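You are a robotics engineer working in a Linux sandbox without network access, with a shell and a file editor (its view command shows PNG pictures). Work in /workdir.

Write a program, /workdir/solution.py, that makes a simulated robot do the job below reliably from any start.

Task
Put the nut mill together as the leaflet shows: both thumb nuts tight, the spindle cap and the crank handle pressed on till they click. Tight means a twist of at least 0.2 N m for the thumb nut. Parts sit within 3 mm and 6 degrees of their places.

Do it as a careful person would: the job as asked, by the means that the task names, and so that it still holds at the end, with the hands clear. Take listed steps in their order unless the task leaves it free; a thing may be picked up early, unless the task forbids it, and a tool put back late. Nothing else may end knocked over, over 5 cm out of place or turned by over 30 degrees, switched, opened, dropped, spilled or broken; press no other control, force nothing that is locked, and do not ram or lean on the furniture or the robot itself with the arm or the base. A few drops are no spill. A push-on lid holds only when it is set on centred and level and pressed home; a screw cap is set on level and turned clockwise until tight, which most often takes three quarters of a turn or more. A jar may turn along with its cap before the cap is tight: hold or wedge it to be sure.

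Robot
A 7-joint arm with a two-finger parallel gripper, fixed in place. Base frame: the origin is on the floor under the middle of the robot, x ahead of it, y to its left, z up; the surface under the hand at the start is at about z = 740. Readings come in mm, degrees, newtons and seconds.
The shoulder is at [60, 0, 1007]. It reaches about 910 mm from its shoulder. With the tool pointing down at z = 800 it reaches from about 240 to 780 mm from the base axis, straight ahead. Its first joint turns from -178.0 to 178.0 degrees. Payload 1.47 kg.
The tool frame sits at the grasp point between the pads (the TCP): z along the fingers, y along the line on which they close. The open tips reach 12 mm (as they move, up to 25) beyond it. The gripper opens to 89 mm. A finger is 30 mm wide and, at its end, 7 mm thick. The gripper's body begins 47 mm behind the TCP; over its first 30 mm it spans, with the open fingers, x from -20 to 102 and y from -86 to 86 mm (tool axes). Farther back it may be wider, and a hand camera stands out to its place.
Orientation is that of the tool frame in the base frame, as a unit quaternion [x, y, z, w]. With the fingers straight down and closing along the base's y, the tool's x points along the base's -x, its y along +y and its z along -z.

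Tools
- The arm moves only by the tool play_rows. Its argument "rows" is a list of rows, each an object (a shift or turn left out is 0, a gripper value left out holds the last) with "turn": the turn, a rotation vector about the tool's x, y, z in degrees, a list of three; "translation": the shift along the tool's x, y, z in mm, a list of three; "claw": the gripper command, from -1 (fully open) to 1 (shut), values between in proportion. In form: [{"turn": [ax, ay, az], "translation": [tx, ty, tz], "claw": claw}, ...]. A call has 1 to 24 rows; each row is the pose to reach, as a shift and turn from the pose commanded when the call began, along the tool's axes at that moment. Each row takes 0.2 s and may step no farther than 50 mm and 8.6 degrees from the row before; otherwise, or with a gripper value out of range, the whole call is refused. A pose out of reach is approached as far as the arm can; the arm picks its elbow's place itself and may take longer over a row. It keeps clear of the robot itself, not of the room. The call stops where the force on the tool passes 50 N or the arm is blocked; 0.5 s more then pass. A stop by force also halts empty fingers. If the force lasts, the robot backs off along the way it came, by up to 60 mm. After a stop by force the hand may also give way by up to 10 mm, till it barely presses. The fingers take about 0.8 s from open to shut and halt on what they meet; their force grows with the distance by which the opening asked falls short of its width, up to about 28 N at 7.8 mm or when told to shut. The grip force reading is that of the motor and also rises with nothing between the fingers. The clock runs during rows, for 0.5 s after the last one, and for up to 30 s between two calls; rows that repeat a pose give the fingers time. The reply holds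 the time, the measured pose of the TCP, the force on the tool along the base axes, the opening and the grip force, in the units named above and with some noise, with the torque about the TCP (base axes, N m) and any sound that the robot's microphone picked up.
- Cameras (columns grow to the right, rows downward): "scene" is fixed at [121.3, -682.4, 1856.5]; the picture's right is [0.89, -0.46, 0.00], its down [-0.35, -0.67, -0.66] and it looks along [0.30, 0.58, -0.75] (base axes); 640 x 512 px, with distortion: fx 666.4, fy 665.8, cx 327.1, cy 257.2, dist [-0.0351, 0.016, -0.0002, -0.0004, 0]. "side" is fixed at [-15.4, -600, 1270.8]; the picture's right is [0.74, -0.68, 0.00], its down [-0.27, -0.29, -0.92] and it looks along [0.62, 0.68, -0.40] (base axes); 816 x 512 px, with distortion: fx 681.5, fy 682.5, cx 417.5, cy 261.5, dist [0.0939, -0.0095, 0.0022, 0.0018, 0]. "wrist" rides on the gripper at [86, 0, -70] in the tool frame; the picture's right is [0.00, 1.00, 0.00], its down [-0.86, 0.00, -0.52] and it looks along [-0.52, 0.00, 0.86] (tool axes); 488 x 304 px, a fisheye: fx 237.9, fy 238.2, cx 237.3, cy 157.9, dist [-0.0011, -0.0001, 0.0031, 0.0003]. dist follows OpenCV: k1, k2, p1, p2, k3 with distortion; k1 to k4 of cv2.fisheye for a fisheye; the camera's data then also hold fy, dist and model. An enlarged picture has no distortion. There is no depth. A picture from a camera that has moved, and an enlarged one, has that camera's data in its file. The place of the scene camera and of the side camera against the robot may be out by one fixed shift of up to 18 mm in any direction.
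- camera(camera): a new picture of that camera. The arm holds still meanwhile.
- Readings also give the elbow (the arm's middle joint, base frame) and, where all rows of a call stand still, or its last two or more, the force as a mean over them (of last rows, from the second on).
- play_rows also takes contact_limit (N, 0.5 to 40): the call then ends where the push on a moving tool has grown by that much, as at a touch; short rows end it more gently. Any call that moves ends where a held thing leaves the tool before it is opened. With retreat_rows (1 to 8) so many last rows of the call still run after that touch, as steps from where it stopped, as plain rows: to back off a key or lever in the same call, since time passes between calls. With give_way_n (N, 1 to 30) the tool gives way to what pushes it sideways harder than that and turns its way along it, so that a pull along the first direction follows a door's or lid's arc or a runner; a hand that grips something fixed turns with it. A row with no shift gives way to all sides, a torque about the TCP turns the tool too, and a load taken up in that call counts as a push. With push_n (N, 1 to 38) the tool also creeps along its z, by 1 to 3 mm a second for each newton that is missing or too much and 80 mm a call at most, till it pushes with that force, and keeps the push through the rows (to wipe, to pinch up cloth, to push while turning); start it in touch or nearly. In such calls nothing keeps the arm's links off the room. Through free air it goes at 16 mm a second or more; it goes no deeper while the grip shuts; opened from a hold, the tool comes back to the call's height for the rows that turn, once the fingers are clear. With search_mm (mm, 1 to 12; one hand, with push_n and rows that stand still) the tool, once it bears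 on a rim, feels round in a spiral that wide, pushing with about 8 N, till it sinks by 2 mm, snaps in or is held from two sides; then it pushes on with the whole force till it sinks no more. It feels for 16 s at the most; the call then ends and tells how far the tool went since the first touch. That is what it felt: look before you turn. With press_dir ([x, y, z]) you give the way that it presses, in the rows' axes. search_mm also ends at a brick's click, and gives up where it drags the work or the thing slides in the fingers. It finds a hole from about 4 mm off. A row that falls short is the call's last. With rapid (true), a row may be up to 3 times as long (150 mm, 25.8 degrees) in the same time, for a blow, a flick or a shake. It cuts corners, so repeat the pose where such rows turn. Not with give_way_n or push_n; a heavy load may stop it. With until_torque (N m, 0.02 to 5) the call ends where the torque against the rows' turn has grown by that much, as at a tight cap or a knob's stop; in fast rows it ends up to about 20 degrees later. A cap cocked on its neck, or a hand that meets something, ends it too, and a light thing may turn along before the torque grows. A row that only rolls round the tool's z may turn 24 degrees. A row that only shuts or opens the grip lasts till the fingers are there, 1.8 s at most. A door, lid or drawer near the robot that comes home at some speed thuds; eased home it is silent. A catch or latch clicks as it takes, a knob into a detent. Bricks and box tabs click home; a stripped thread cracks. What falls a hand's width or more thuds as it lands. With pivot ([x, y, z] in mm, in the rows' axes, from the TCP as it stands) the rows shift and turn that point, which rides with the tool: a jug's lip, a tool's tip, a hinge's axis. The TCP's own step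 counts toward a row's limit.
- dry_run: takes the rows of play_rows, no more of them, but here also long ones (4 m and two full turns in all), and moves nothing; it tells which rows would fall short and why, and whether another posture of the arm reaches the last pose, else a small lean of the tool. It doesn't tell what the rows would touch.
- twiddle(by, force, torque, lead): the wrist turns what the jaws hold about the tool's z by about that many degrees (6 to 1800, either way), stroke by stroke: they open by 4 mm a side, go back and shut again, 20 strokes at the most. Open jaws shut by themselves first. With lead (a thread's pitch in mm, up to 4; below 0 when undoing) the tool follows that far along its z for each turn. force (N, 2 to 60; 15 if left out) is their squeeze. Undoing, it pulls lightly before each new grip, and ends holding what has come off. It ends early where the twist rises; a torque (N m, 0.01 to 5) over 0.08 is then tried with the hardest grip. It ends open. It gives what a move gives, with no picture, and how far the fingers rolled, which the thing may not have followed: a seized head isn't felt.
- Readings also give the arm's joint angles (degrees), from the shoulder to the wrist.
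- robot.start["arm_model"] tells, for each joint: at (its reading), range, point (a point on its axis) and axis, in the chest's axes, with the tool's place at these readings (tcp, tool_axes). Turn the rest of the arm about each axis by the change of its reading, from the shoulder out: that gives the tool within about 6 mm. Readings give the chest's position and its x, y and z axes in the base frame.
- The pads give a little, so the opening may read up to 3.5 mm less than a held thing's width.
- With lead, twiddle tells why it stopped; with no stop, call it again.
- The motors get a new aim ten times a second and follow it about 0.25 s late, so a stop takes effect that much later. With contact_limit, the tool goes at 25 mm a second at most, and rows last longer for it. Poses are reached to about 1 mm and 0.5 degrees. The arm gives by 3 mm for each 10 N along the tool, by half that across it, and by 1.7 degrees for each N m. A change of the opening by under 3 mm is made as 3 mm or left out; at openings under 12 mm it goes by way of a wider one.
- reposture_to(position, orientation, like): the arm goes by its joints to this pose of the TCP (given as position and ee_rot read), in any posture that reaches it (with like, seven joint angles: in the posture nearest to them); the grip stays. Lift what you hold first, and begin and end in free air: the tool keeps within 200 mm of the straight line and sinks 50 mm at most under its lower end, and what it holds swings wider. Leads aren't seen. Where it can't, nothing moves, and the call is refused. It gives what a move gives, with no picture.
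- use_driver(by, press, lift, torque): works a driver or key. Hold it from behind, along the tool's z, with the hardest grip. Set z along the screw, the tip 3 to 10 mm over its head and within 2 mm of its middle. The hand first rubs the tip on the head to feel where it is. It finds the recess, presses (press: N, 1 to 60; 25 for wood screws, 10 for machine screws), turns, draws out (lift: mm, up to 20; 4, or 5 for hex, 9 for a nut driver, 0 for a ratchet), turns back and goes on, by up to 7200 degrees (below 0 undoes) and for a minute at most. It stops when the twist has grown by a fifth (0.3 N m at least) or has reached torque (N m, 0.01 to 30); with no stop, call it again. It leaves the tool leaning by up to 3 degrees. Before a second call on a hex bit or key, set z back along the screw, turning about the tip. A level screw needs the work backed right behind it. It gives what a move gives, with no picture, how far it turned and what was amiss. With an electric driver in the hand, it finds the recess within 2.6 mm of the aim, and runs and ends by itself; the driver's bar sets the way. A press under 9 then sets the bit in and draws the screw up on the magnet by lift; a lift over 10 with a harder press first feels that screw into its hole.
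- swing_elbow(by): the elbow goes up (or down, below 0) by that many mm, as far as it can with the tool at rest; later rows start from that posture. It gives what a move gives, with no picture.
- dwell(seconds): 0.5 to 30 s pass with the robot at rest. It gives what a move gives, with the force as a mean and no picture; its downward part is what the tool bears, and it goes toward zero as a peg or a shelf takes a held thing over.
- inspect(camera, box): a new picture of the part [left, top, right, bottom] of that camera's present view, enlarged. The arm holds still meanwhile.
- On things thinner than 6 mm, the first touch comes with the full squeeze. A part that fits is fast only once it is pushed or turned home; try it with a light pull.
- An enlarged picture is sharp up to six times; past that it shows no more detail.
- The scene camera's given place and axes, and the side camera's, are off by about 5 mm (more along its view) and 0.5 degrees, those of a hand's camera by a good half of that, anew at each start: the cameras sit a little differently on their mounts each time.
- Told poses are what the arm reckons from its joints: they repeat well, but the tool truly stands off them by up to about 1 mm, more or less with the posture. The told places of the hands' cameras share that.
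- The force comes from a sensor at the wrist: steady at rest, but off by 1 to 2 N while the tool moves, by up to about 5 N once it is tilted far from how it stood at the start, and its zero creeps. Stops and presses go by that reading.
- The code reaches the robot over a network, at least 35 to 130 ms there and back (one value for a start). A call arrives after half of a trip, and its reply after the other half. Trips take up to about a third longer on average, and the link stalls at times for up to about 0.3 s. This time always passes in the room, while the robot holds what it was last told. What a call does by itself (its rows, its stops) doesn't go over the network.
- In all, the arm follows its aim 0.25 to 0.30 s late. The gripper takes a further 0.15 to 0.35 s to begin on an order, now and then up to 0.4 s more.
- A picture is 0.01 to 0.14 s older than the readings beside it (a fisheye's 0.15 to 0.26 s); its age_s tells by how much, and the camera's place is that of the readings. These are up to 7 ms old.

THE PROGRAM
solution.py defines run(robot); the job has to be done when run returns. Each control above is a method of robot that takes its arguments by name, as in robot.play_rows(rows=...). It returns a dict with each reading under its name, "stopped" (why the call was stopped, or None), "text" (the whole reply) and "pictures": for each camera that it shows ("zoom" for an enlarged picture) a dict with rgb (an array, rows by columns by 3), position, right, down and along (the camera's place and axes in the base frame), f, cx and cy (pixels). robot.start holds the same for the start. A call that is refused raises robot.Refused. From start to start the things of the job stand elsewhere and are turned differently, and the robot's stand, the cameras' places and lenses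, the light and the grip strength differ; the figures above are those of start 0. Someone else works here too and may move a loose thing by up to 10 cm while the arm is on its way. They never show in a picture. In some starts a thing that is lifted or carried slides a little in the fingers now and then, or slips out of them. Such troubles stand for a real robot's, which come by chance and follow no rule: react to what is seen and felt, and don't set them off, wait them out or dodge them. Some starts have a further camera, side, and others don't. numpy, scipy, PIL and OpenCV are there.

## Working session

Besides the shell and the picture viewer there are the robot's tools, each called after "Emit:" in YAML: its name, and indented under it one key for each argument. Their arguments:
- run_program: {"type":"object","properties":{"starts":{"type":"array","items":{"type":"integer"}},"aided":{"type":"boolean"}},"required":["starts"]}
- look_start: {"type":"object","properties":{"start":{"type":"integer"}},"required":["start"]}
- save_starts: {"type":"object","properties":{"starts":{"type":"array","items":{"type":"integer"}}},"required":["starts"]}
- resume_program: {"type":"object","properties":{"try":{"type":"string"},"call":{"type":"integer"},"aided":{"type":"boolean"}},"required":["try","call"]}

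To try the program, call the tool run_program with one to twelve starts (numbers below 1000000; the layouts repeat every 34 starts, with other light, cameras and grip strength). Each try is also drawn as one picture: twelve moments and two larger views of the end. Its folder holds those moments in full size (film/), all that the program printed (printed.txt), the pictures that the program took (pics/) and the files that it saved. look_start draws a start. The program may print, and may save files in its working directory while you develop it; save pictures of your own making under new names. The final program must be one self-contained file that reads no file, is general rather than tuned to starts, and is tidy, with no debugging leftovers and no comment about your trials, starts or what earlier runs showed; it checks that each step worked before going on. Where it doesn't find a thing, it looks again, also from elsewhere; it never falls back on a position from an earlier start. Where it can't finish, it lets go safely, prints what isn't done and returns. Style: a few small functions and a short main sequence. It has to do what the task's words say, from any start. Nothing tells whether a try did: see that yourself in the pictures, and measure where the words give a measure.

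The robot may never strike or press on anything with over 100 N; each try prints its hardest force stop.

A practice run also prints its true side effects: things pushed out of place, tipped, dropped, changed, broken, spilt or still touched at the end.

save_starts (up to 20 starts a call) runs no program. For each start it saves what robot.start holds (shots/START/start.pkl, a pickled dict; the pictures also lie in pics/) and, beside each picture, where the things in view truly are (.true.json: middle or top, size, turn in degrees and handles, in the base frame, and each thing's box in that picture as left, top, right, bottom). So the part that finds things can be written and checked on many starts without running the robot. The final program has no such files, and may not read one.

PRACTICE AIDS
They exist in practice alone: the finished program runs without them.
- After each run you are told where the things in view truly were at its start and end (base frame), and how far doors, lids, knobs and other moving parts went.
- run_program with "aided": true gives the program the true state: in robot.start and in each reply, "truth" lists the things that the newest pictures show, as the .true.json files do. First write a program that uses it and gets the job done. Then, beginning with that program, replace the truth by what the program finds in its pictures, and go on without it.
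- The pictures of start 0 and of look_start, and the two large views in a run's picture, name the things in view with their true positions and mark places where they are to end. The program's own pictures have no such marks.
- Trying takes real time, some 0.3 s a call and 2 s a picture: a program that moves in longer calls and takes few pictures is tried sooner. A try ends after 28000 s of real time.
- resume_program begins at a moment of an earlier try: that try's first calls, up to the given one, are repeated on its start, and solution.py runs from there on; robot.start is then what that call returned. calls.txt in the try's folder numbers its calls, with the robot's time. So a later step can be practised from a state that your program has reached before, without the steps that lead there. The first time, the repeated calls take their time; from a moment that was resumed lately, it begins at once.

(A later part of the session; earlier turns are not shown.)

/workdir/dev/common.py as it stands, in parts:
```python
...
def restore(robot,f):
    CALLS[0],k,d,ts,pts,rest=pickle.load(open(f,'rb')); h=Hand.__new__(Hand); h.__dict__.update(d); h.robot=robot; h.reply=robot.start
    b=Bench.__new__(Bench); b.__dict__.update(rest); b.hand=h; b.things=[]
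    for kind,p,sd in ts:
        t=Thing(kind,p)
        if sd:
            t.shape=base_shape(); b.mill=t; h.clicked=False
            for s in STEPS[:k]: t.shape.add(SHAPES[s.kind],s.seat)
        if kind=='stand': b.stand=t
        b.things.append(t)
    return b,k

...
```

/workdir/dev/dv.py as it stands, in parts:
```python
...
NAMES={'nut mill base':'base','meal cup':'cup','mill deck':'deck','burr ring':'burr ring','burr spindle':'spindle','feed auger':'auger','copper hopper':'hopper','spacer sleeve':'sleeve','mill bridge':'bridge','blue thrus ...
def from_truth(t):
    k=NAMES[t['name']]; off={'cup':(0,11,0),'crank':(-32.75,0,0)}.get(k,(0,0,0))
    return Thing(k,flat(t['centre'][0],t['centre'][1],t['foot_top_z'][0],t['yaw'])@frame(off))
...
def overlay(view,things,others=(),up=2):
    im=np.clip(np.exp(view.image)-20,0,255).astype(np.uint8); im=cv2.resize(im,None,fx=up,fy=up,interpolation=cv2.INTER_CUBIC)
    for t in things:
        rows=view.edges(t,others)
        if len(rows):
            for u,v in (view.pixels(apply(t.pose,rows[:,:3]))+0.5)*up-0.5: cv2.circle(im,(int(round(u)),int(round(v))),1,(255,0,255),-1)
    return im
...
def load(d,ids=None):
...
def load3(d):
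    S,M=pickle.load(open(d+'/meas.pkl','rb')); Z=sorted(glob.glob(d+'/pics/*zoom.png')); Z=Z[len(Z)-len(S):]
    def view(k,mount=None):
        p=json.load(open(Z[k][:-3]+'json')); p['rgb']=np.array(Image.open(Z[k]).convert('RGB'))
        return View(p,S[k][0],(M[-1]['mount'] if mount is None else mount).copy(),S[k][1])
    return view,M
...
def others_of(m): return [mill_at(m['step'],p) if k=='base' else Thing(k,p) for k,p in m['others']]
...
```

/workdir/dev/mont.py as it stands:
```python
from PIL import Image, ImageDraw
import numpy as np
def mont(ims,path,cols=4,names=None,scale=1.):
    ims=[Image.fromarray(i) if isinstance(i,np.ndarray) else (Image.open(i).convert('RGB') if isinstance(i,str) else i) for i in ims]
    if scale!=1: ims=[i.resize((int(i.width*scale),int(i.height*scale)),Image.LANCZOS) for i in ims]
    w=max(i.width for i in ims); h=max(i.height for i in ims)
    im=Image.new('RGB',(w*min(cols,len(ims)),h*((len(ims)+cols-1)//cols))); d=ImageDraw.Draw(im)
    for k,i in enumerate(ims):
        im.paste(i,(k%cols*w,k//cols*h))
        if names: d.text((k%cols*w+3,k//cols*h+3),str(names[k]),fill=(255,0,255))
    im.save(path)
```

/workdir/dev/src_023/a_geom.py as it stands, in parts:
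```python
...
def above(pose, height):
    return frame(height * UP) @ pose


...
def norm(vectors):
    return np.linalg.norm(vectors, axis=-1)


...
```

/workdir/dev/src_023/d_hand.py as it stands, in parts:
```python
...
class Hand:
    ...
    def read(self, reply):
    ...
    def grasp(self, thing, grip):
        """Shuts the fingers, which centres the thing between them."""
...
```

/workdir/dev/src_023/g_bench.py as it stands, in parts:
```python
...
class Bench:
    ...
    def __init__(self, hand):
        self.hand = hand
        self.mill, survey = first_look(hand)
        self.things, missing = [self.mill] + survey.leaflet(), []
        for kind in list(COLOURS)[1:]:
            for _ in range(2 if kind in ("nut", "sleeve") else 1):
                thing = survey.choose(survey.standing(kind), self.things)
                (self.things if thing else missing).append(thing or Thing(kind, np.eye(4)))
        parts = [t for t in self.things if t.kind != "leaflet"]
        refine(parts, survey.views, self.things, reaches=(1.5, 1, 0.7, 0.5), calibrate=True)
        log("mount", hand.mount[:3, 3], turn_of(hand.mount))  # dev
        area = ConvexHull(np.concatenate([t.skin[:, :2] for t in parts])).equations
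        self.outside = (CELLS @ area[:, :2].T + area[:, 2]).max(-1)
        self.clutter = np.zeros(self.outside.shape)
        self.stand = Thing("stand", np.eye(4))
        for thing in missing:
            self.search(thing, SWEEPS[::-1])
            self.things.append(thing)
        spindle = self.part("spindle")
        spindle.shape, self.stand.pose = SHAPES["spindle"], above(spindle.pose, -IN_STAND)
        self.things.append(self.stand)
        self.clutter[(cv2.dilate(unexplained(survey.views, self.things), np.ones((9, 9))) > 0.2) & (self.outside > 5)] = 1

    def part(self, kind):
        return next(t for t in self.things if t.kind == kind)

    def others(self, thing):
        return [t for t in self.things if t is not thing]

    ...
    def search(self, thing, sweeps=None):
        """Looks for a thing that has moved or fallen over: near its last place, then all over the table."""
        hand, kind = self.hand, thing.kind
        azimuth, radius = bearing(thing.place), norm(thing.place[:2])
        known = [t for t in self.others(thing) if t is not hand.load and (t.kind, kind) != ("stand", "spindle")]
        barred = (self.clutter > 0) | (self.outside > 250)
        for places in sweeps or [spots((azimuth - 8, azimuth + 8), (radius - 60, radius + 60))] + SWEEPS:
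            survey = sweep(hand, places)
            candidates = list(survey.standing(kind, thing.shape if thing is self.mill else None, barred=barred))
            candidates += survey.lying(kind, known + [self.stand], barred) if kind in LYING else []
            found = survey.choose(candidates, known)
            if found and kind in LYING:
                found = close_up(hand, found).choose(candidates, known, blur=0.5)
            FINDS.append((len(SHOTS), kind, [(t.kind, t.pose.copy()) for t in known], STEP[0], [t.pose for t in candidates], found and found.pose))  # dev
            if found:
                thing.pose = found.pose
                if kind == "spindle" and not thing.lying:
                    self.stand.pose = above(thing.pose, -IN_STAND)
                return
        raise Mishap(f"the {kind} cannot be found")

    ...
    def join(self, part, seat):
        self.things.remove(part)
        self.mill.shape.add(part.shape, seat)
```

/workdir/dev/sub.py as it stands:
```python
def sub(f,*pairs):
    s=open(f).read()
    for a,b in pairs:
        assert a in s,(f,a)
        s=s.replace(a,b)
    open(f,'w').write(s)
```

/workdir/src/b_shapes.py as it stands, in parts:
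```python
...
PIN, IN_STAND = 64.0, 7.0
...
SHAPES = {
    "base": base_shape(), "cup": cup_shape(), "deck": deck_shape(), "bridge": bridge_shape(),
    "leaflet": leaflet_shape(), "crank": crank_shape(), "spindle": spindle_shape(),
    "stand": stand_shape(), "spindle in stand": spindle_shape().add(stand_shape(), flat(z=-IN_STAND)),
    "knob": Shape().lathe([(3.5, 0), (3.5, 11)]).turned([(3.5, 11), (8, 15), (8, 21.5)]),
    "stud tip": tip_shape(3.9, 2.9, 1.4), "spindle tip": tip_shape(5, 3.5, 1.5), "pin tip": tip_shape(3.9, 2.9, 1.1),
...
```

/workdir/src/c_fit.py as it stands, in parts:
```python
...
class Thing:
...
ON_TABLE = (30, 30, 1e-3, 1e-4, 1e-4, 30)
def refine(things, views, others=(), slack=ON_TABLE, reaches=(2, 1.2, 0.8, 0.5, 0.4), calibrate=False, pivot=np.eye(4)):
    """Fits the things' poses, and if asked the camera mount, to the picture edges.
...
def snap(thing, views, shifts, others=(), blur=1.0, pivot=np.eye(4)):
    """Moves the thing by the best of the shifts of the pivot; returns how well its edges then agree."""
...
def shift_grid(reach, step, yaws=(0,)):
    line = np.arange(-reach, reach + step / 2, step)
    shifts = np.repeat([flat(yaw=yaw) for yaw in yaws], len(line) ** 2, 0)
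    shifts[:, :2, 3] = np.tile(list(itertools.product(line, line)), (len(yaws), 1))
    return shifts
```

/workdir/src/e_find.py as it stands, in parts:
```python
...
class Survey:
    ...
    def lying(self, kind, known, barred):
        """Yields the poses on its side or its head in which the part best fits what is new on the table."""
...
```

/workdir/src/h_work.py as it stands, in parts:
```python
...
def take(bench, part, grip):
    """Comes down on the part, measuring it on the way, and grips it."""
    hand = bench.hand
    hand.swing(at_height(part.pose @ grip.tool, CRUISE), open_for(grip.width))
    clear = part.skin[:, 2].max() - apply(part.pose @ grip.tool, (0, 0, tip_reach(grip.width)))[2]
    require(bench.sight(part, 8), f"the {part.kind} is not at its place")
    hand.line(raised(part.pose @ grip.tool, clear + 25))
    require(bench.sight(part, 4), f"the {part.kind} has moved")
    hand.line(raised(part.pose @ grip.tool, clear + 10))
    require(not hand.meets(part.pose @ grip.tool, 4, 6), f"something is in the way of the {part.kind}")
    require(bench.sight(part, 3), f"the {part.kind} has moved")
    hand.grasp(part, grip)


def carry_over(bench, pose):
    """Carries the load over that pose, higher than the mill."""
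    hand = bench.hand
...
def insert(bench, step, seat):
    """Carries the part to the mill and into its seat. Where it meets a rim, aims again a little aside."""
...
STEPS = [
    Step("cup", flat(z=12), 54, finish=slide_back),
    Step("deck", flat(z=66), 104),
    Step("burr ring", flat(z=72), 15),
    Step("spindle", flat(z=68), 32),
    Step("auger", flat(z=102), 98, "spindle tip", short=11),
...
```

```bash
cd /workdir; grep -E "see spindle 0\.[34]" runs/023_start*/log.txt | cut -c1-130; grep -h MISHAP runs/023_start39/log.txt | tail -2 | cut -c1-200
```

```text
runs/023_start34/log.txt:[151]    see spindle 0.49 0.70 d [-0.38  0.29 -0.  ] turn [-0. -0.  0.] err [0.7 0.3 0. ] t0
runs/023_start34/log.txt:[161]    see spindle 0.46 0.68 d [ 0.13 -0.59 -2.58] turn [ 0.11 -0.04 -0.  ] err [0.2 0.8 2.6] t0
runs/023_start34/log.txt:[165]    see spindle 0.43 0.75 d [ 0.14 -0.06 -2.03] turn [-0.06 -0.08 -0.  ] err [ 0.1 -0.2  2.2] t0
runs/023_start34/log.txt:[175]    see spindle 0.39 0.58 d [ 0.06 -0.2  -3.82] turn [ 0.05 -0.2   0.  ] err [ 0.2 -0.5  3.8] t0
runs/023_start35/log.txt:[176]    see spindle 0.39 0.67 d [-0.05 -0.   -0.02] turn [ 0. -0. -0.] err [ 0.9 -0.7  0. ] t0
runs/023_start35/log.txt:[186]    see spindle 0.46 0.78 d [-0.04  0.24  0.16] turn [0.12 0.02 0.05] err [ 0.4 -0.3  0.3] t0
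runs/023_start35/log.txt:[186]    see spindle 0.41 0.71 d [ 0.51  0.28 -0.67] turn [-0.06 -0.13  0.01] err [ 0.6 -0.3  1.3] t0
runs/023_start35/log.txt:[190]    see spindle 0.47 0.81 d [-0.11 -0.05 -0.11] turn [0.13 0.11 0.03] err [ 0.9 -0.4  0.2] t0
runs/023_start35/log.txt:[190]    see spindle 0.47 0.77 d [-0.13 -0.05  0.05] turn [0.12 0.09 0.02] err [ 1.  -0.4  0. ] t0
runs/023_start35/log.txt:[200]    see spindle 0.32 0.61 d [ 1.41  0.03 -3.35] turn [ 0.03  0.   -0.  ] err [ 0.7 -0.8  3.6] t0
runs/023_start36/log.txt:[150]    see spindle 0.49 0.72 d [-0.1   0.43 -0.03] turn [ 0. -0. -0.] err [ 0.8 -0.6  0. ] t0
runs/023_start36/log.txt:[152]    see spindle 0.49 0.68 d [-0.36 -0.81 -0.1 ] turn [0. 0. 0.] err [0.2 0.1 0. ] t0
runs/023_start36/log.txt:[174]    see spindle 0.34 0.60 d [ 1.12 -0.13 -4.06] turn [-0.11 -0.01  0.  ] err [ 0.4 -1.   4.2] t0
runs/023_start37/log.txt:[163]    see spindle 0.46 0.58 d [-0.27  0.4  -0.06] turn [-0.49  0.01  0.  ] err [ 0.6 -0.4  0.4] t1
runs/023_start37/log.txt:[163]    see spindle 0.36 0.49 d [-0.06  0.29 -2.1 ] turn [-0.19 -0.03 -0.  ] err [ 0.9 -0.2  2.4] t1
runs/023_start37/log.txt:[167]    see spindle 0.47 0.70 d [-0.59 -0.02 -1.74] turn [-0.11  0.28  0.  ] err [0.8 0.5 1.8] t0
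runs/023_start37/log.txt:[167]    see spindle 0.48 0.69 d [-0.22 -0.02 -2.68] turn [-0.1   0.09 -0.  ] err [1.2 0.5 2.7] t0
runs/023_start37/log.txt:[177]    see spindle 0.38 0.57 d [-0.03  0.08 -3.93] turn [ 0.    0.07 -0.  ] err [1.3 1.1 3.9] t0
runs/023_start38/log.txt:[150]    see spindle 0.49 0.64 d [-0.13  0.55 -0.  ] turn [-0. -0. -0.] err [ 0.3 -0.5  0. ] t0
runs/023_start38/log.txt:[160]    see spindle 0.48 0.70 d [ 0.18 -0.18 -2.48] turn [ 0.06 -0.1   0.  ] err [1.1 0.5 2.7] t0
runs/023_start38/log.txt:[164]    see spindle 0.46 0.73 d [ 0.18 -0.01 -1.66] turn [-0.   -0.09  0.  ] err [0.1 0.6 1.5] t0
runs/023_start38/log.txt:[174]    see spindle 0.38 0.54 d [ 0.05  0.03 -3.29] turn [-0.01  0.07 -0.  ] err [-0.4 -0.   3.3] t0
runs/023_start39/log.txt:[169]    see spindle 0.46 0.67 d [-0.43  0.39  0.  ] turn [-0. -0.  0.] err [0.7 0.1 0. ] t0
runs/023_start39/log.txt:[175]    see spindle 0.48 0.60 d [ 0.56 -0.05  0.  ] turn [ 0.  0. -0.] err [ 1.7  0.7 -0. ] t0
runs/023_start39/log.txt:[179]    see spindle 0.49 0.68 d [-0.22 -0.   -0.06] turn [-0.02  0.11 -0.  ] err [ 1.3 -0.4  0.4] t0
runs/023_start39/log.txt:[179]    see spindle 0.43 0.61 d [ 0.13 -0.03 -2.69] turn [ 0.08 -0.07  0.  ] err [ 1.7 -0.3  3. ] t0
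runs/023_start39/log.txt:[183]    see spindle 0.43 0.64 d [ 0.21 -0.19 -2.63] turn [ 0.23 -0.11  0.  ] err [2.2 0.6 3.2] t0
runs/023_start39/log.txt:[193]    see spindle 0.36 0.41 d [ 0.05 -0.18 -6.55] turn [-0.   -0.21  0.  ] err [ 0.8 -0.6  6.5] t0
runs/023_start40/log.txt:[149]    see spindle 0.47 0.72 d [-0.54 -0.06  0.  ] turn [-0.  0. -0.] err [ 0.2 -0.3  0. ] t0
runs/023_start40/log.txt:[159]    see spindle 0.41 0.65 d [-0.22  0.37  2.68] turn [-0.04  0.12 -0.  ] err [ 0.2 -0.4 -2.4] t0
runs/023_start40/log.txt:[163]    see spindle 0.43 0.76 d [ 0.48 -0.03 -2.05] turn [ 0.03 -0.25 -0.  ] err [ 0.9 -0.3  2.8] t0
runs/023_start40/log.txt:[173]    see spindle 0.32 0.56 d [-0.    0.05 -3.33] turn [-0.01  0.05  0.  ] err [ 0.2 -0.2  3.3] t0
runs/023_start41/log.txt:[159]    see spindle 0.47 0.67 d [-0.16 -0.99  0.02] turn [ 0.32  0.17 -0.01] err [ 1.   1.2 -0. ] t0
runs/023_start41/log.txt:[159]    see spindle 0.37 0.58 d [ 0.67 -0.78 -2.97] turn [ 0.17 -0.09 -0.02] err [1.4 1.  3. ] t0
runs/023_start41/log.txt:[163]    see spindle 0.47 0.71 d [ 0.19  0.08 -1.85] turn [0.   0.03 0.  ] err [1.2 0.5 1.8] t0
runs/023_start41/log.txt:[173]    see spindle 0.36 0.54 d [ 0.47  0.05 -3.31] turn [ 0.    0.07 -0.  ] err [0.9 0.5 3.3] t0
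runs/023_start42/log.txt:[196]    see spindle 0.38 0.59 d [ 0.96 -0.01 -3.44] turn [-0.06  0.02 -0.  ] err [0.1 1.2 3.6] t0
runs/023_start43/log.txt:[195]    see spindle 0.41 0.52 d [ 0.54  0.13 -3.72] turn [ 0.02  0.18 -0.  ] err [ 0.1 -0.1  3.8] t0
runs/023_start44/log.txt:[160]    see spindle 0.47 0.69 d [ 0.17 -0.81 -2.28] turn [ 0.26 -0.02  0.  ] err [0.3 0.6 2.6] t0
runs/023_start44/log.txt:[164]    see spindle 0.47 0.74 d [-0.46 -0.14 -0.01] turn [0.02 0.25 0.  ] err [-0.3  0.8 -0.2] t0
runs/023_start44/log.txt:[164]    see spindle 0.44 0.68 d [ 0.48 -0.09 -2.48] turn [ 0.04 -0.24 -0.  ] err [0.1 1.7 2.3] t0
runs/023_start44/log.txt:[174]    see spindle 0.47 0.69 d [ 0.03 -0.   -3.37] turn [-0.02  0.02 -0.  ] err [-0.9  0.6  3.4] t0
runs/023_start45/log.txt:[170]    see spindle 0.43 0.64 d [-0.14  0.64 -0.02] turn [0. 0. 0.] err [-0.4  1.3  0. ] t0
runs/023_start45/log.txt:[180]    see spindle 0.46 0.65 d [ 0.78 -0.29 -3.54] turn [ 0.18 -0.1   0.  ] err [-0.   1.5  3.4] t0
runs/023_start45/log.txt:[184]    see spindle 0.43 0.69 d [ 0.15 -0.05 -2.09] turn [-0.04  0.07 -0.  ] err [-0.4  1.1  2.2] t0
runs/023_start45/log.txt:[194]    see spindle 0.35 0.58 d [ 0.51  0.1  -3.32] turn [ 0.03 -0.13 -0.  ] err [-0.4  1.5  3.4] t0
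[713] MISHAP the crank cannot be gripped where it is False hand at [ 72.47 -61.65 284.4 ] TRUE [107.7 -22.   -4. ] tilt 90 yaw -1.0
[734] MISHAP the crank cannot be gripped where it is False hand at [  0.56  -0.07 359.8 ] TRUE [107.7 -22.   -4. ] tilt 90 yaw -1.0
```

```bash
cd /workdir; cat > dev/t_x.py <<'E'
from dv import *
ims=[]
for d,c in (('runs/023_start35',176),('runs/023_start45',170),('runs/023_start39',169),('runs/023_start35',186),('runs/023_start35',200),('runs/023_start40',173)):
    view,M=load3(d); m=next(m for m in M if m['call']==c); v=view(m['shot']); t=Thing('spindle',m['after'])
    ims.append(overlay(v,[t],others_of(m),up=1.1))
mont(ims,'/tmp/m.png',3)
E
python3 dev/t_x.py; grep -h SEAT runs/023_start*/log.txt | awk '{k=$3; if($4 !~ /^[0-9]/){k=$3" "$4; a=$5;b=$6}else{a=$4;b=$5}; if(!(k in m)||a<m[k])m[k]=a; if(!(k in g)||a-b<g[k])g[k]=a-b} END{for(k in m)print k,m[k],g[k]}'
```

```text
red ring 0.78 0
spindle 0.56 0.18
cap 0.58 0.31
nut 0.47 0
hopper 0.84 0.31
burr ring 0.80 0.01
auger 0.63 0.07
deck 0.63 0.04
crank 0.57 0.01
bridge 0.72 0.03
cup 0.77 0.27
handle 0.50 -0.01
collar 0.67 0.17
sleeve 0.63 0.01
```

View /tmp/m.png

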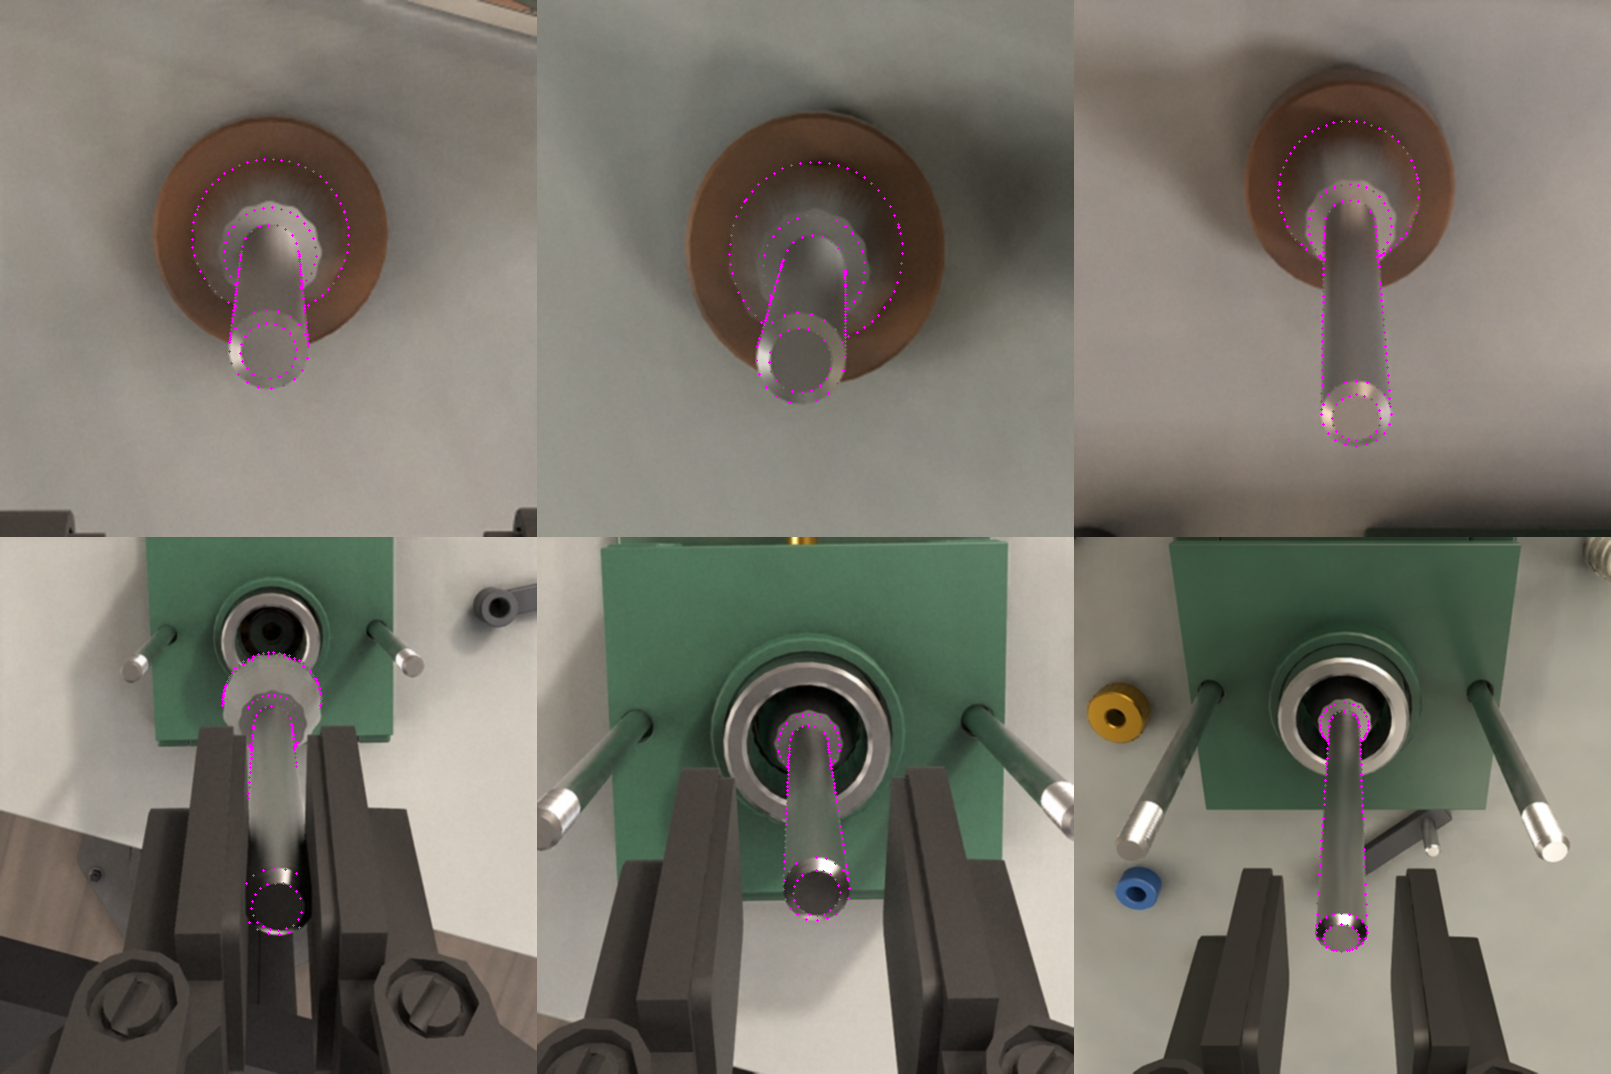

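```bash
cd /workdir; python3 - <<'E'
import sys; sys.path.insert(0,'dev')
from sub import sub
sub('src/g_bench.py',
("""        self.stand = Thing("stand", np.eye(4))
""",""),
("""        spindle = self.part("spindle")
        spindle.shape, self.stand.pose = SHAPES["spindle"], above(spindle.pose, -IN_STAND)
        self.things.append(self.stand)
""",""),
("""        known = [t for t in self.others(thing) if t is not hand.load and (t.kind, kind) != ("stand", "spindle")]
""","""        resting = [t for t in self.others(thing) if t is not hand.load]
        known = [t for t in resting if (t.kind, kind) != ("stand", "spindle")]
"""),
("survey.lying(kind, known + [self.stand], barred)","survey.lying(kind, resting, barred)"),
("""                thing.pose = found.pose
                if kind == "spindle" and not thing.lying:
                    self.stand.pose = above(thing.pose, -IN_STAND)
""","""                thing.pose, thing.shape = found.pose, found.shape
"""))
sub('src/h_work.py',("""    hand.grasp(part, grip)
""","""    hand.grasp(part, grip)
    if part.shape is SHAPES["spindle in stand"]:
        part.shape = SHAPES["spindle"]
        bench.things.append(Thing("stand", above(part.pose, -IN_STAND)))
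"""))
sub('dev/common.py',("        if kind=='stand': b.stand=t\n","        if kind=='spindle' and k<=3 and not any(x[0]=='stand' for x in ts): t.shape=SHAPES['spindle in stand']\n"),
("h.robot=robot; h.reply=robot.start","h.robot=robot; h.reply=robot.start; h.load=None; old=h.pose; h.read(robot.start); h.aim=h.aim if norm(old-h.pose).max()<1 else h.pose"))
E
cat > dev/t_x.py <<'E'
from dv import *
for d in sorted(glob.glob('runs/023_start*')):
    view,M=load3(d); out=[]
    for m in [m for m in M if m['kind']=='spindle'][:3]:
        v=view(m['shot']); t=Thing('spindle',m['before'],SHAPES['spindle in stand']); O=[o for o in others_of(m) if o.kind!='stand']
        snap(t,[v],shift_grid(4,.5),O,.6); refine([t],[v],O,ON_TABLE,(2,1.5,1,.7,.5,.4,.4)); s=snap(t,[v],np.eye(4)[None],O,.7)
        tr=[from_truth(x) for x in m['truth'] if 'spindle' in x['name'] and 'cap' not in x['name']]
        out.append('%.2f->%.2f d %s e %s'%(m['score'],s,(t.place-m['after'][:3,3])[:2].round(1),(t.place-tr[0].place)[:2].round(1) if tr else ''))
    print(d[-2:],' | '.join(out))
E
python3 dev/t_x.py
```

```text
34 0.49->0.64 d [0.1 0. ] e [0.8 0.3] | 0.56->0.65 d [0.2 0.1] e [0.7 0.6] | 0.56->0.64 d [-0.1 -0. ] e [0.7 0.4]
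35 0.39->0.57 d [-0.  0.] e [ 0.9 -0.7] | 0.55->0.66 d [-0.1 -0. ] e [ 0.7 -0.7] | 0.50->0.62 d [ 0.1 -0. ] e [ 0.7 -0.8]
36 0.49->0.61 d [0.1 0. ] e [ 0.9 -0.6] | 0.49->0.61 d [0.1 0. ] e [0.3 0.2] | 0.54->0.63 d [0. 0.] e [ 0.1 -0.1]
37 0.50->0.61 d [-0.1 -0. ] e [0.1 0.5] | 0.58->0.64 d [-0.3 -0.1] e [-0.2  0.5] | 0.56->0.57 d [-0.8 -0.3] e [-0.4  0.9]
38 0.49->0.62 d [-0. -0.] e [ 0.3 -0.5] | 0.50->0.64 d [-0.2 -0. ] e [-0.1 -0.2] | 0.51->0.61 d [-0.3 -0. ] e [ 0.  -0.2]
39 0.46->0.60 d [-0.3 -0.1] e [ 0.4 -0. ] | 0.53->0.62 d [-0.5 -0.1] e [0.6 0.5] | 0.48->0.55 d [-0.9 -0.1] e [0.8 0.6]
40 0.47->0.60 d [ 0. -0.] e [ 0.2 -0.3] | 0.58->0.69 d [ 0.1 -0. ] e [ 0.2 -0.1] | 0.59->0.68 d [-0.4 -0.1] e [ 0.6 -0.3]
41 0.51->0.65 d [-0.3 -0.1] e [0.6 0.7] | 0.55->0.64 d [-0.1 -0. ] e [0.7 0.9] | 0.55->0.63 d [-0.1 -0. ] e [0.6 0.7]
42 0.56->0.64 d [-0.2  0.1] e [ 1.3 -0.2] | 0.50->0.59 d [ 0.1 -0.1] e [1.2 0.1] | 0.57->0.63 d [ 0.1 -0.1] e [ 1.  -0.1]
43 0.56->0.67 d [-0.  0.] e [-0.2  0.5] | 0.55->0.67 d [0. 0.] e [-0.5  0.4] | 0.55->0.64 d [-0.1  0.1] e [-0.4  0.7]
44 0.50->0.63 d [0. 0.] e [-0.1  1. ] | 0.53->0.64 d [0. 0.] e [-0.3  0.9] | 0.55->0.62 d [-0.1 -0. ] e [-0.1  0.8]
45 0.43->0.58 d [-0.1  0.1] e [-0.5  1.4] | 0.50->0.61 d [0.  0.1] e [-0.2  0.9] | 0.50->0.60 d [-0.3  0.1] e [-0.2  0.8]
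```

```bash
cd /workdir; for f in runs/0{15,16,17,18,19,20,21,22,23}_start*/log.txt; do grep -E "=== step|MISHAP.*slipped" $f | grep -B1 slipped | grep -v '^--' | sed -e "s#^#${f:5:11} #" -e 's/MISHAP the part has slipped out of the fingers//' | awk '/=== step/{s=$5;next}{print "step",s,$0}' | cut -c1-150; done
```

```text
step 5 015_start6/ [234]  False hand at [ 32.03 106.9  284.4 ] TRUE [ 32.4 105.7   0. ] tilt 0 yaw 25.0
step 8 015_start6/ [345]  False hand at [-104.93  153.6    85.8 ] TRUE [-107.6  154.     0. ] tilt 0 yaw 28.0
step 1 017_start11 [103]  False hand at [ 218.28 -117.74  128.4 ] TRUE [ 218.3 -114.8    0. ] tilt 0 yaw 35.0
step 1 017_start12 [123]  False hand at [112.37 146.02 184.8 ] TRUE [110.5 146.    0. ] tilt 0 yaw -108.0
step 11 017_start15 [416]  False hand at [-42.42 -89.81 268.8 ] TRUE [ -53.7 -152.1    0. ] tilt 180 yaw -10.0
step 13 017_start2/ [501]  False hand at [ -76.25 -240.48  143.6 ] TRUE [ -86.7 -255.6    0. ] tilt 0 yaw 84.0
step 11 017_start8/ [423]  False hand at [ 71.33  21.78 267.8 ] TRUE [91.5 55.8  0. ] tilt 180 yaw 143.0
step 0 019_start4/ [76]  False hand at [ -1.28 -48.45 150.1 ] TRUE [ 1. -4. 12.] tilt 0 yaw 0.0
step 1 019_start4/ [211]  False hand at [-194.25  135.57  210.1 ] TRUE [-196.  133.    0.] tilt 0 yaw -10.0
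step  020_start0/ [71]  TRUE [151.3 213.7   0. ] tilt 0 yaw -37.0
step  021_start0/ [266]  
step  021_start4/ [75]  TRUE [   6. -123.    0.] tilt 0 yaw 77.0
step  022_start4/ [72]  TRUE [265. 169. -18.] tilt 72 yaw -35.0
step 10 023_start39 [388]  False hand at [ -30.86 -186.78  158.5 ] TRUE [  -3.4 -150.1    0. ] tilt 180 yaw -28.0
step 10 023_start39 [418]  False hand at [  -4.04 -149.8   150.8 ] TRUE [  15.2 -128.8    0. ] tilt 1 yaw -95.0
step 13 023_start39 [542]  False hand at [136.95   9.9  105.8 ] TRUE [107.7 -22.   -4. ] tilt 90 yaw -1.0
step 8 023_start40 [301]  False hand at [-97.47 117.97 254.  ] TRUE [-103.5  137.4    0. ] tilt 0 yaw 26.0
step 10 023_start40 [390]  False hand at [-112.38  -36.02  151.5 ] TRUE [-50.5   0.9 154. ] tilt 0 yaw 151.0
step 12 023_start42 [451]  False hand at [225.25 315.47 247.1 ] TRUE [213.9 332.5   0. ] tilt 0 yaw 140.0
step 12 023_start42 [481]  False hand at [215.85 332.23 174.3 ] TRUE [242.1 354.6   0. ] tilt 180 yaw 121.0
step 12 023_start42 [514]  False hand at [ 82.52 153.43 265.9 ] TRUE [ 99.8 186.8   0. ] tilt 180 yaw 126.0
step 15 023_start42 [648]  False hand at [ -4.8  181.86 162.2 ] 
step 7 023_start44 [274]  False hand at [240.85 147.62 205.1 ] TRUE [138.3 144.    0. ] tilt 180 yaw -172.0grep: runs/018_start*/log.txt: No such file or directory
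```

```bash
cd /workdir; for f in runs/0{15,16,17,19,23}_start*/log.txt; do grep -E "=== step|MISHAP" $f | grep -v slipped | grep -v "cannot be gripped" | grep -B1 MISHAP | grep -v '^--' | sed -e "s#^#${f:5:11} #" | awk '/=== step/{s=$5;next}{print "step",s,$0}' | cut -c1-170; done
cat > dev/t_x.py <<'E'
from dv import *
for d in sorted(glob.glob('runs/023_start*')+glob.glob('runs/017_start*')):
    if not glob.glob(d+'/meas.pkl'): continue
    S,M=pickle.load(open(d+'/meas.pkl','rb')); last={}
    for m in M:
        for x in m['truth'] or ():
            k=NAMES.get(x['name'])
            if k in (None,'nut','sleeve'): continue
            c=np.array(x['centre']); own=[i for i,s in enumerate(STEPS) if s.kind==k]
            if k in last and norm(c-last[k][0])>2.5 and (not own or m['step']<own[0] or (m['step']==own[0] and last[k][2]<own[0])) and not m['load']:
                print(d[5:],k,own,'moved',(c-last[k][0]).round(),'between call',last[k][1],m['call'],'steps',last[k][2],m['step'])
            last[k]=(c,m['call'],m['step'])
E
python3 dev/t_x.py
```

```text
step 8 015_start2/ [304] MISHAP the bridge is not seen in the fingers True hand at [-57.05   0.61 270.3 ] TRUE [-24.1   1.2 144. ] tilt 56 yaw -180.0
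step 2 015_start6/ [124] MISHAP the burr ring has moved False hand at [120.22 119.97  77.6 ] TRUE [145.5  70.3   0. ] tilt 0 yaw -161.0
step 8 017_start12 [342] MISHAP the bridge has moved False hand at [122.5  -97.81  58.8 ] TRUE [126.3 -12.6   0. ] tilt 0 yaw -99.0
step 4 017_start13 [183] MISHAP the auger has moved False hand at [  91.38 -136.58   82.  ] TRUE [ 140.  -120.1    0. ] tilt 0 yaw -33.0
step 11 017_start15 [440] MISHAP the collar has moved False hand at [ -52.85 -152.12   27.3 ] TRUE [ -53.7 -152.1    0. ] tilt 180 yaw -10.0
step 11 017_start15 [464] MISHAP the collar has moved False hand at [ -53.35 -151.92   27.5 ] TRUE [ -53.7 -152.1    0. ] tilt 180 yaw -10.0
step 11 017_start15 [488] MISHAP the collar has moved False hand at [ -53.46 -152.62   27.8 ] TRUE [ -53.7 -152.1    0. ] tilt 180 yaw -10.0
step 11 017_start15 [512] MISHAP the collar has moved False hand at [ -52.95 -151.92   27.3 ] TRUE [ -53.7 -152.1    0. ] tilt 180 yaw -10.0
step 11 017_start15 [536] MISHAP the collar has moved False hand at [ -53.45 -152.32   27.6 ] TRUE [ -53.7 -152.1    0. ] tilt 180 yaw -10.0
step 11 017_start15 [560] MISHAP the collar has moved False hand at [ -53.45 -152.12   27.6 ] TRUE [ -53.7 -152.1    0. ] tilt 180 yaw -10.0
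step 11 017_start15 [584] MISHAP the collar has moved False hand at [ -53.15 -152.12   27.5 ] TRUE [ -53.7 -152.1    0. ] tilt 180 yaw -10.0
step 14 017_start3/ [482] MISHAP the cap has moved False hand at [  -8.86 -115.64   68.8 ] TRUE [  18. -198.    0.] tilt 0 yaw -40.0
step 8 017_start7/ [309] MISHAP the bridge has moved False hand at [-22.55 121.49  58.8 ] TRUE [ 43.5 106.2   0. ] tilt 0 yaw -4.0
step 14 017_start8/ [626] MISHAP the cap does not go in True hand at [  9.17  -9.61 225.3 ] TRUE [  3.1  -2.5 192. ] tilt 35 yaw 64.0
step 3 019_start0/ [171] MISHAP the spindle is not at its place False hand at [-118.    -95.13  284.9 ] TRUE [-126.4  -90.2  -12. ] tilt 95 yaw 40.0
step 0 019_start4/ [155] MISHAP the cup does not go in True hand at [  0.57 -50.01 137.2 ] TRUE [ 2.8 -4.  75. ] tilt 0 yaw 1.0
step 3 019_start4/ [305] MISHAP the spindle is not at its place False hand at [ -61.09 -156.4   285.1 ] TRUE [ -55. -152.  -12.] tilt 95 yaw -81.0
step 3 019_start4/ [325] MISHAP the spindle is not at its place False hand at [ -61.26 -151.8   285.5 ] TRUE [ -55. -152.  -12.] tilt 95 yaw -81.0
step 3 019_start4/ [394] MISHAP the spindle is not at its place False hand at [ -61.66 -153.    285.1 ] TRUE [ -55. -152.  -12.] tilt 95 yaw -81.0
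step 3 019_start4/ [462] MISHAP the spindle is not at its place False hand at [ -58.99 -156.12  285.  ] TRUE [ -55. -152.  -12.] tilt 95 yaw -81.0
step 3 019_start4/ [530] MISHAP the spindle is not at its place False hand at [ -61.96 -153.    285.4 ] TRUE [ -55. -152.  -12.] tilt 95 yaw -81.0
step 3 019_start4/ [598] MISHAP the spindle is not at its place False hand at [ -58.29 -156.33  285.2 ] TRUE [ -55. -152.  -12.] tilt 95 yaw -81.0
step 3 019_start4/ [618] MISHAP the spindle is not at its place False hand at [ -62.65 -151.09  284.8 ] TRUE [ -55. -152.  -12.] tilt 95 yaw -81.0
step 3 019_start4/ [638] MISHAP the spindle is not at its place False hand at [ -62.55 -151.29  284.6 ] TRUE [ -55. -152.  -12.] tilt 95 yaw -81.0
step 3 019_start6/ [168] MISHAP the spindle is not at its place False hand at [-267.42   19.19  286.3 ] TRUE [-267.6   21.5  -13. ] tilt 95 yaw 175.0
step 3 019_start6/ [186] MISHAP the spindle is not at its place False hand at [-625.86 -134.74  287.3 ] TRUE [-267.6   21.5  -13. ] tilt 95 yaw 175.0
step 3 019_start6/ [206] MISHAP the spindle is not at its place False hand at [-263.17   19.83  285.  ] TRUE [-267.6   21.5  -13. ] tilt 95 yaw 175.0
step 3 019_start6/ [224] MISHAP the spindle is not at its place False hand at [-626.42 -138.01  284.8 ] TRUE [-267.6   21.5  -13. ] tilt 95 yaw 175.0
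step 3 019_start6/ [244] MISHAP the spindle is not at its place False hand at [-263.27   20.83  285.1 ] TRUE [-267.6   21.5  -13. ] tilt 95 yaw 175.0
step 3 019_start6/ [262] MISHAP the spindle is not at its place False hand at [-625.16 -136.57  285.1 ] TRUE [-267.6   21.5  -13. ] tilt 95 yaw 175.0
step 3 019_start6/ [282] MISHAP the spindle is not at its place False hand at [-263.29   20.02  284.7 ] TRUE [-267.6   21.5  -13. ] tilt 95 yaw 175.0
step 3 019_start6/ [300] MISHAP the spindle is not at its place False hand at [-625.84 -136.85  284.7 ] TRUE [-267.6   21.5  -13. ] tilt 95 yaw 175.0
step 10 023_start37 [364] MISHAP the nut has moved False hand at [  36.53 -188.71   64.3 ] TRUE [ -31. -176.    0.] tilt 0 yaw -79.0
step 4 023_start38 [181] MISHAP the auger has moved False hand at [179.6  146.94  82.3 ] TRUE [142. 212.   0.] tilt 0 yaw 141.0
```

```bash
cd /workdir; sed -n '/^\[416\]/,/^\[441\]/p' runs/017_start15/log.txt | cut -c1-200; echo; sed -n '/^\[59[0-9]\]/,$p' runs/017_start8/log.txt | cut -c1-170 | head -60
```

```text
[416] MISHAP the part has slipped out of the fingers False hand at [-42.42 -89.81 268.8 ] TRUE [ -53.7 -152.1    0. ] tilt 180 yaw -10.0
[431] find collar [ 0.82  0.19 -0.16] [559. -91. 740.] 0
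[431] plan collar 8.80 [ -9.25 566.36 767.44  24.25   0.  ] [  5.79 613.78 921.44  -5.3   -0.  ]
[433]    see collar 0.83 0.87 d [ 0.15 -0.75 -0.  ] turn [ 0.  0. -0.] err [-0.   1.8 -0. ] t180
[435]    see collar 0.85 0.97 d [0.4  0.26 0.  ] turn [ 0. -0.  0.] err [ 0.4  1.6 -0. ] t180
[438]       feel False left [-0.31 -0.22 -0.14] f [-0.24  0.49  0.2 ] 35.90
[439]    see collar 0.00 0.00 d [0. 0. 0.] turn [0. 0. 0.] err [ 0.4  1.6 -0. ] t180
[440] MISHAP the collar has moved False hand at [ -52.85 -152.12   27.3 ] TRUE [ -53.7 -152.1    0. ] tilt 180 yaw -10.0
[455] find collar [0.83 0.12 0.1 ] [559. -91. 740.] 0
[455] plan collar 8.80 [ -9.25 566.36 767.44  24.25   0.  ] [  5.79 613.78 921.44  -5.3   -0.  ]
[457]    see collar 0.83 0.87 d [-0.07 -0.49 -0.  ] turn [ 0.  0. -0.] err [-0.2  1.5 -0. ] t180
[459]    see collar 0.85 0.96 d [ 0.77 -0.13 -0.  ] turn [ 0. -0.  0.] err [ 0.5  1.8 -0. ] t180
[462]       feel False left [-0.91 -0.17  0.06] f [-0.36  0.64  0.28] 35.90
[463]    see collar 0.00 0.00 d [0. 0. 0.] turn [0. 0. 0.] err [ 0.5  1.8 -0. ] t180
[464] MISHAP the collar has moved False hand at [ -53.35 -151.92   27.5 ] TRUE [ -53.7 -152.1    0. ] tilt 180 yaw -10.0
[479] find collar [0.83 0.19 0.1 ] [559. -91. 740.] 0
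[479] plan collar 8.80 [ -9.25 566.36 767.44  24.25   0.  ] [  5.79 613.78 921.44  -5.3   -0.  ]
[481]    see collar 0.83 0.86 d [ 0.13 -0.32  0.  ] turn [ 0.  0. -0.] err [ 0.   1.3 -0. ] t180
[483]    see collar 0.86 0.97 d [ 0.36 -0.25  0.  ] turn [ 0. -0.  0.] err [ 0.3  1.7 -0. ] t180
[486]       feel False left [-0.84 -0.78  0.36] f [-0.11  0.71  0.46] 35.90
[487]    see collar 0.00 0.00 d [0. 0. 0.] turn [0. 0. 0.] err [ 0.3  1.7 -0. ] t180
[488] MISHAP the collar has moved False hand at [ -53.46 -152.62   27.8 ] TRUE [ -53.7 -152.1    0. ] tilt 180 yaw -10.0
[503] find collar [0.83 0.21 0.13] [559. -91. 740.] 0
[503] plan collar 8.80 [ -9.25 566.36 767.44  24.25   0.  ] [  5.79 613.78 921.44  -5.3   -0.  ]
[505]    see collar 0.83 0.87 d [ 0.16 -0.64  0.  ] turn [ 0.  0. -0.] err [-0.   1.7 -0. ] t180
[507]    see collar 0.85 0.97 d [ 0.51  0.16 -0.  ] turn [ 0. -0.  0.] err [ 0.5  1.6 -0. ] t180
[510]       feel False left [-0.53 -0.03 -0.14] f [-0.21  0.55  0.42] 35.90
[511]    see collar 0.00 0.00 d [0. 0. 0.] turn [ 0.  0. -0.] err [ 0.5  1.6 -0. ] t180
[512] MISHAP the collar has moved False hand at [ -52.95 -151.92   27.3 ] TRUE [ -53.7 -152.1    0. ] tilt 180 yaw -10.0
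[527] find collar [ 0.84 -0.01 -0.07] [559. -91. 740.] 0
[527] plan collar 8.80 [ -9.25 566.36 767.44  24.25   0.  ] [  5.79 613.78 921.44  -5.3   -0.  ]
[529]    see collar 0.83 0.86 d [ 0.05 -0.6   0.  ] turn [ 0.  0. -0.] err [-0.1  1.6 -0. ] t180
[531]    see collar 0.84 0.97 d [0.45 0.03 0.  ] turn [ 0. -0.  0.] err [ 0.3  1.7 -0. ] t180
[534]       feel False left [-0.83 -0.48  0.16] f [-0.16  0.66  0.51] 35.90
[535]    see collar 0.00 0.00 d [0. 0. 0.] turn [0. 0. 0.] err [ 0.3  1.7 -0. ] t180
[536] MISHAP the collar has moved False hand at [ -53.45 -152.32   27.6 ] TRUE [ -53.7 -152.1    0. ] tilt 180 yaw -10.0
[551] find collar [0.83 0.17 0.06] [559. -91. 740.] 0
[551] plan collar 8.80 [ -9.25 566.36 767.44  24.25   0.  ] [  5.79 613.78 921.44  -5.3   -0.  ]
[553]    see collar 0.83 0.86 d [-0.28 -0.45  0.  ] turn [ 0.  0. -0.] err [-0.4  1.4 -0. ] t180
[555]    see collar 0.85 0.96 d [ 0.68 -0.2  -0.  ] turn [ 0. -0. -0.] err [ 0.2  1.7 -0. ] t180
[558]       feel False left [-0.73 -0.33  0.16] f [-0.01  0.56  0.55] 35.90
[559]    see collar 0.00 0.00 d [0. 0. 0.] turn [ 0.  0. -0.] err [ 0.2  1.7 -0. ] t180
[560] MISHAP the collar has moved False hand at [ -53.45 -152.12   27.6 ] TRUE [ -53.7 -152.1    0. ] tilt 180 yaw -10.0
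[575] find collar [0.82 0.15 0.07] [559. -91. 740.] 0
[575] plan collar 8.80 [ -9.25 566.36 767.44  24.25   0.  ] [  5.79 613.78 921.44  -5.3   -0.  ]
[577]    see collar 0.83 0.87 d [-0.1  -0.71  0.  ] turn [ 0.  0. -0.] err [-0.3  1.7 -0. ] t180
[579]    see collar 0.85 0.97 d [ 0.56  0.23 -0.  ] turn [ 0. -0.  0.] err [ 0.3  1.6 -0. ] t180
[582]       feel False left [-0.53 -0.18  0.06] f [0.02 0.61 0.38] 35.90
[583]    see collar 0.00 0.00 d [0. 0. 0.] turn [ 0.  0. -0.] err [ 0.3  1.6 -0. ] t180
[584] MISHAP the collar has moved False hand at [ -53.15 -152.12   27.5 ] TRUE [ -53.7 -152.1    0. ] tilt 180 yaw -10.0
[599] find collar [0.84 0.1  0.04] [559. -91. 740.] 0
[599] FAILED the collar could not be fitted

[590]       feel True left [ 0.22  0.43 18.3 ] f [-1.68  1.52 -0.06] 21.60
[590]    lowered to 18.35
[592]       feel False left [-0.1  -0.2   1.85] f [-2.78  1.66  2.31] 21.60
[594]    see base 0.69 0.73 d [-0.07  0.06 -0.05] turn [0. 0. 0.] err [-0.3 -0.   0. ] t0
[595]    see spindle tip 0.00 0.00 d [0. 0. 0.] turn [ 0. -0. -0.] 
[596]    see cap 0.84 0.97 d [-0.01 -0.02  0.03] turn [-0.01  0.01 -0.  ] err [ 4.1 -0.2 17.9] t35
[596]    see cap 0.84 0.96 d [ 0.04 -0.02 -0.09] turn [-0.19  0.21 -0.  ] err [ 4.1 -0.2 18. ] t35
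[599]       feel True left [ 0.17 -0.04 14.83] f [-1.52  1.52  0.55] 21.60
[601]       feel True left [ 0.27 -0.04 14.83] f [-1.42  1.43  0.43] 21.60
[601]    lowered to 14.80
[603]       feel False left [ 0.  -0.  -0.1] f [-1.3   1.79 -0.58] 21.60
[605]    see base 0.71 0.76 d [ 0.26 -0.23  0.18] turn [ 0.    0.   -0.03] err [0.  0.2 0. ] t0
[606]    see spindle tip 0.00 0.00 d [0. 0. 0.] turn [ 0. -0.  0.] 
[607]    see cap 0.81 0.96 d [ 0.07 -0.   -0.09] turn [-0.02  0.02 -0.  ] err [ 4.3 -0.1 18.1] t35
[607]    see cap 0.79 0.97 d [ 0.17 -0.01 -0.34] turn [-0.49  0.5  -0.  ] err [ 4.2 -0.1 18.3] t35
[610]       feel True left [ 0.11  0.11 18.62] f [-2.32  1.9  -0.61] 21.60
[612]       feel True left [ 0.11  0.21 18.42] f [-1.88  1.63  0.44] 21.60
[612]    lowered to 18.41
[614]       feel False left [-0.1  -0.4  -0.19] f [-3.13  2.39 -0.2 ] 21.60
[616]    see base 0.71 0.76 d [-0.16  0.42 -0.11] turn [0.   0.   0.04] err [-0.2 -0.2  0. ] t0
[617]    see spindle tip 0.00 0.00 d [0. 0. 0.] turn [ 0. -0.  0.] 
[618]    see cap 0.84 0.97 d [-0.05  0.01  0.07] turn [-0.    0.01  0.  ] err [ 4.3 -0.4 18. ] t35
[618]    see cap 0.84 0.94 d [-0.04  0.   -0.07] turn [-0.32  0.37 -0.  ] err [ 4.3 -0.4 18.1] t35
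[621]       feel True left [ 0.17 -0.79 18.14] f [-2.27  1.78  0.36] 21.60
[623]       feel True left [ 0.07 -0.79 18.14] f [-1.53  1.7   0.35] 21.60
[623]    lowered to 18.18
[625]       feel False left [-0.    0.    0.68] f [-2.63  1.74  2.28] 21.60
[626] MISHAP the cap does not go in True hand at [  9.17  -9.61 225.3 ] TRUE [  3.1  -2.5 192. ] tilt 35 yaw 64.0
[629]    see cap 0.83 0.94 d [ 0.01 -0.01 -0.1 ] turn [-0.02  0.01  0.  ] err [ 2.7  3.3 17.6] t35
[629]    see cap 0.80 0.98 d [-0.41 -0.03 -0.18] turn [-1.26  1.24  0.  ] err [ 2.4  3.1 17.5] t35
[631]    see cap 0.81 0.92 d [-0.1  0.   0.1] turn [-0.02  0.02 -0.  ] err [ 3.   3.4 18.1] t35
[631]    see cap 0.79 0.96 d [-0.37 -0.   -0.11] turn [-1.23  1.23 -0.  ] err [ 2.8  3.2 18.1] t35
[633]       feel True left [-0.26 -1.1   9.5 ] f [-1.06  2.    0.45] 21.60
[648] find cap [0.74 0.29 0.26] [ 728. -118.  740.] 0
[648] plan cap 3.98 [ -9.21 737.5  767.48  39.21   0.  ] [ -2.77 564.44 961.48  -2.96   0.  ]
[650]    see cap 0.82 0.90 d [-0.52 -0.87  0.  ] turn [-0.  0.  0.] err [ 0.1  0.5 -0. ] t0
[652]    see cap 0.75 0.97 d [-0.2   0.15 -0.  ] turn [-0.  0.  0.] err [0.  0.3 0. ] t0
[655]       feel False left [0.39 0.24 0.22] f [-1.51  1.91 -0.34] 33.20
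[656]    see cap 0.70 0.95 d [-0.21  0.17 -0.  ] turn [-0.  0. -0.] err [-0.1  0.   0. ] t0
[657]    grasped 22.00 [-1.52  1.89 -0.33]
[660]    see cap 0.38 0.93 d [-0.01  0.11 -0.38] turn [-0.04  0.04  0.  ] err [0.6 0.1 0.2] t1
[660]    see cap 0.39 0.78 d [-1.61  0.02 -0.57] turn [-7.89 13.82 -0.01] err [-1.   0.4  0.4] t1
[661]    see base 0.65 0.81 d [-0.23 -0.32  0.  ] turn [-0.    0.    0.06] err [-0.4  0.1  0. ] t0
[663]    see base 0.65 0.79 d [ 0.15 -0.25  0.  ] turn [-0.    0.   -0.04] err [-0.2  0.3  0. ] t0
[664]    see spindle tip 0.57 0.83 d [-0.99  0.57 -0.01] turn [ 0.  0. -0.] 
[665]    see cap 0.40 0.93 d [-0.01 -0.02  0.04] turn [-0.03  0.04  0.  ] err [0.8 0.1 0.5] t0
[665]    see cap 0.41 0.79 d [-1.64 -0.08 -0.1 ] turn [-7.88 13.7  -0.  ] err [-0.8  0.3  0.7] t0
[668]       feel True left [-0.1  -0.48  0.93] f [-1.41  1.65 -0.29] 22.00
[670]       feel False left [0.4  0.22 0.73] f [-1.8   1.62  2.17] 22.00
[672]       feel False left [0.6  0.22 2.23] f [-2.01  1.67  3.65] 22.00
[672]    lowered to 0.73
[674]       feel False left [1.1  0.32 5.33] f [-2.27  1.64  7.76] 22.00
[675]       > ['heard: snap'] [-2.3  1.8 10.9] 22.00
[676]       feel False left [1.39 0.23 7.23] f [-2.46  1.94 10.84] 22.00
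[676]    pressed [ -0.24   0.57 193.73] True [-2.46  1.94 10.84]
[680]    see cap 0.72 0.96 d [-0.34  0.44  0.5 ] turn [-0.03 -0.    0.  ] err [ 0.4 -0.1 -0.5] t0
[680]    see cap 0.40 0.46 d [ 0.03  0.13 -4.35] turn [-0.02  0.02  0.  ] err [0.7 0.2 4.4] t0
[681] SEAT cap 0.72 0.40 [ 0.55  0.08 -0.51] 0.00 TRUE [  0.8  -0.6 194. ] tilt 0 yaw 81.0
[682] === step 15 t 1339.20
[684]    see crank 0.46 0.77 d [ 0.39  0.3  -0.09] turn [ 0.01 -0.03  0.19] err [1.  1.  3.7] t3
```

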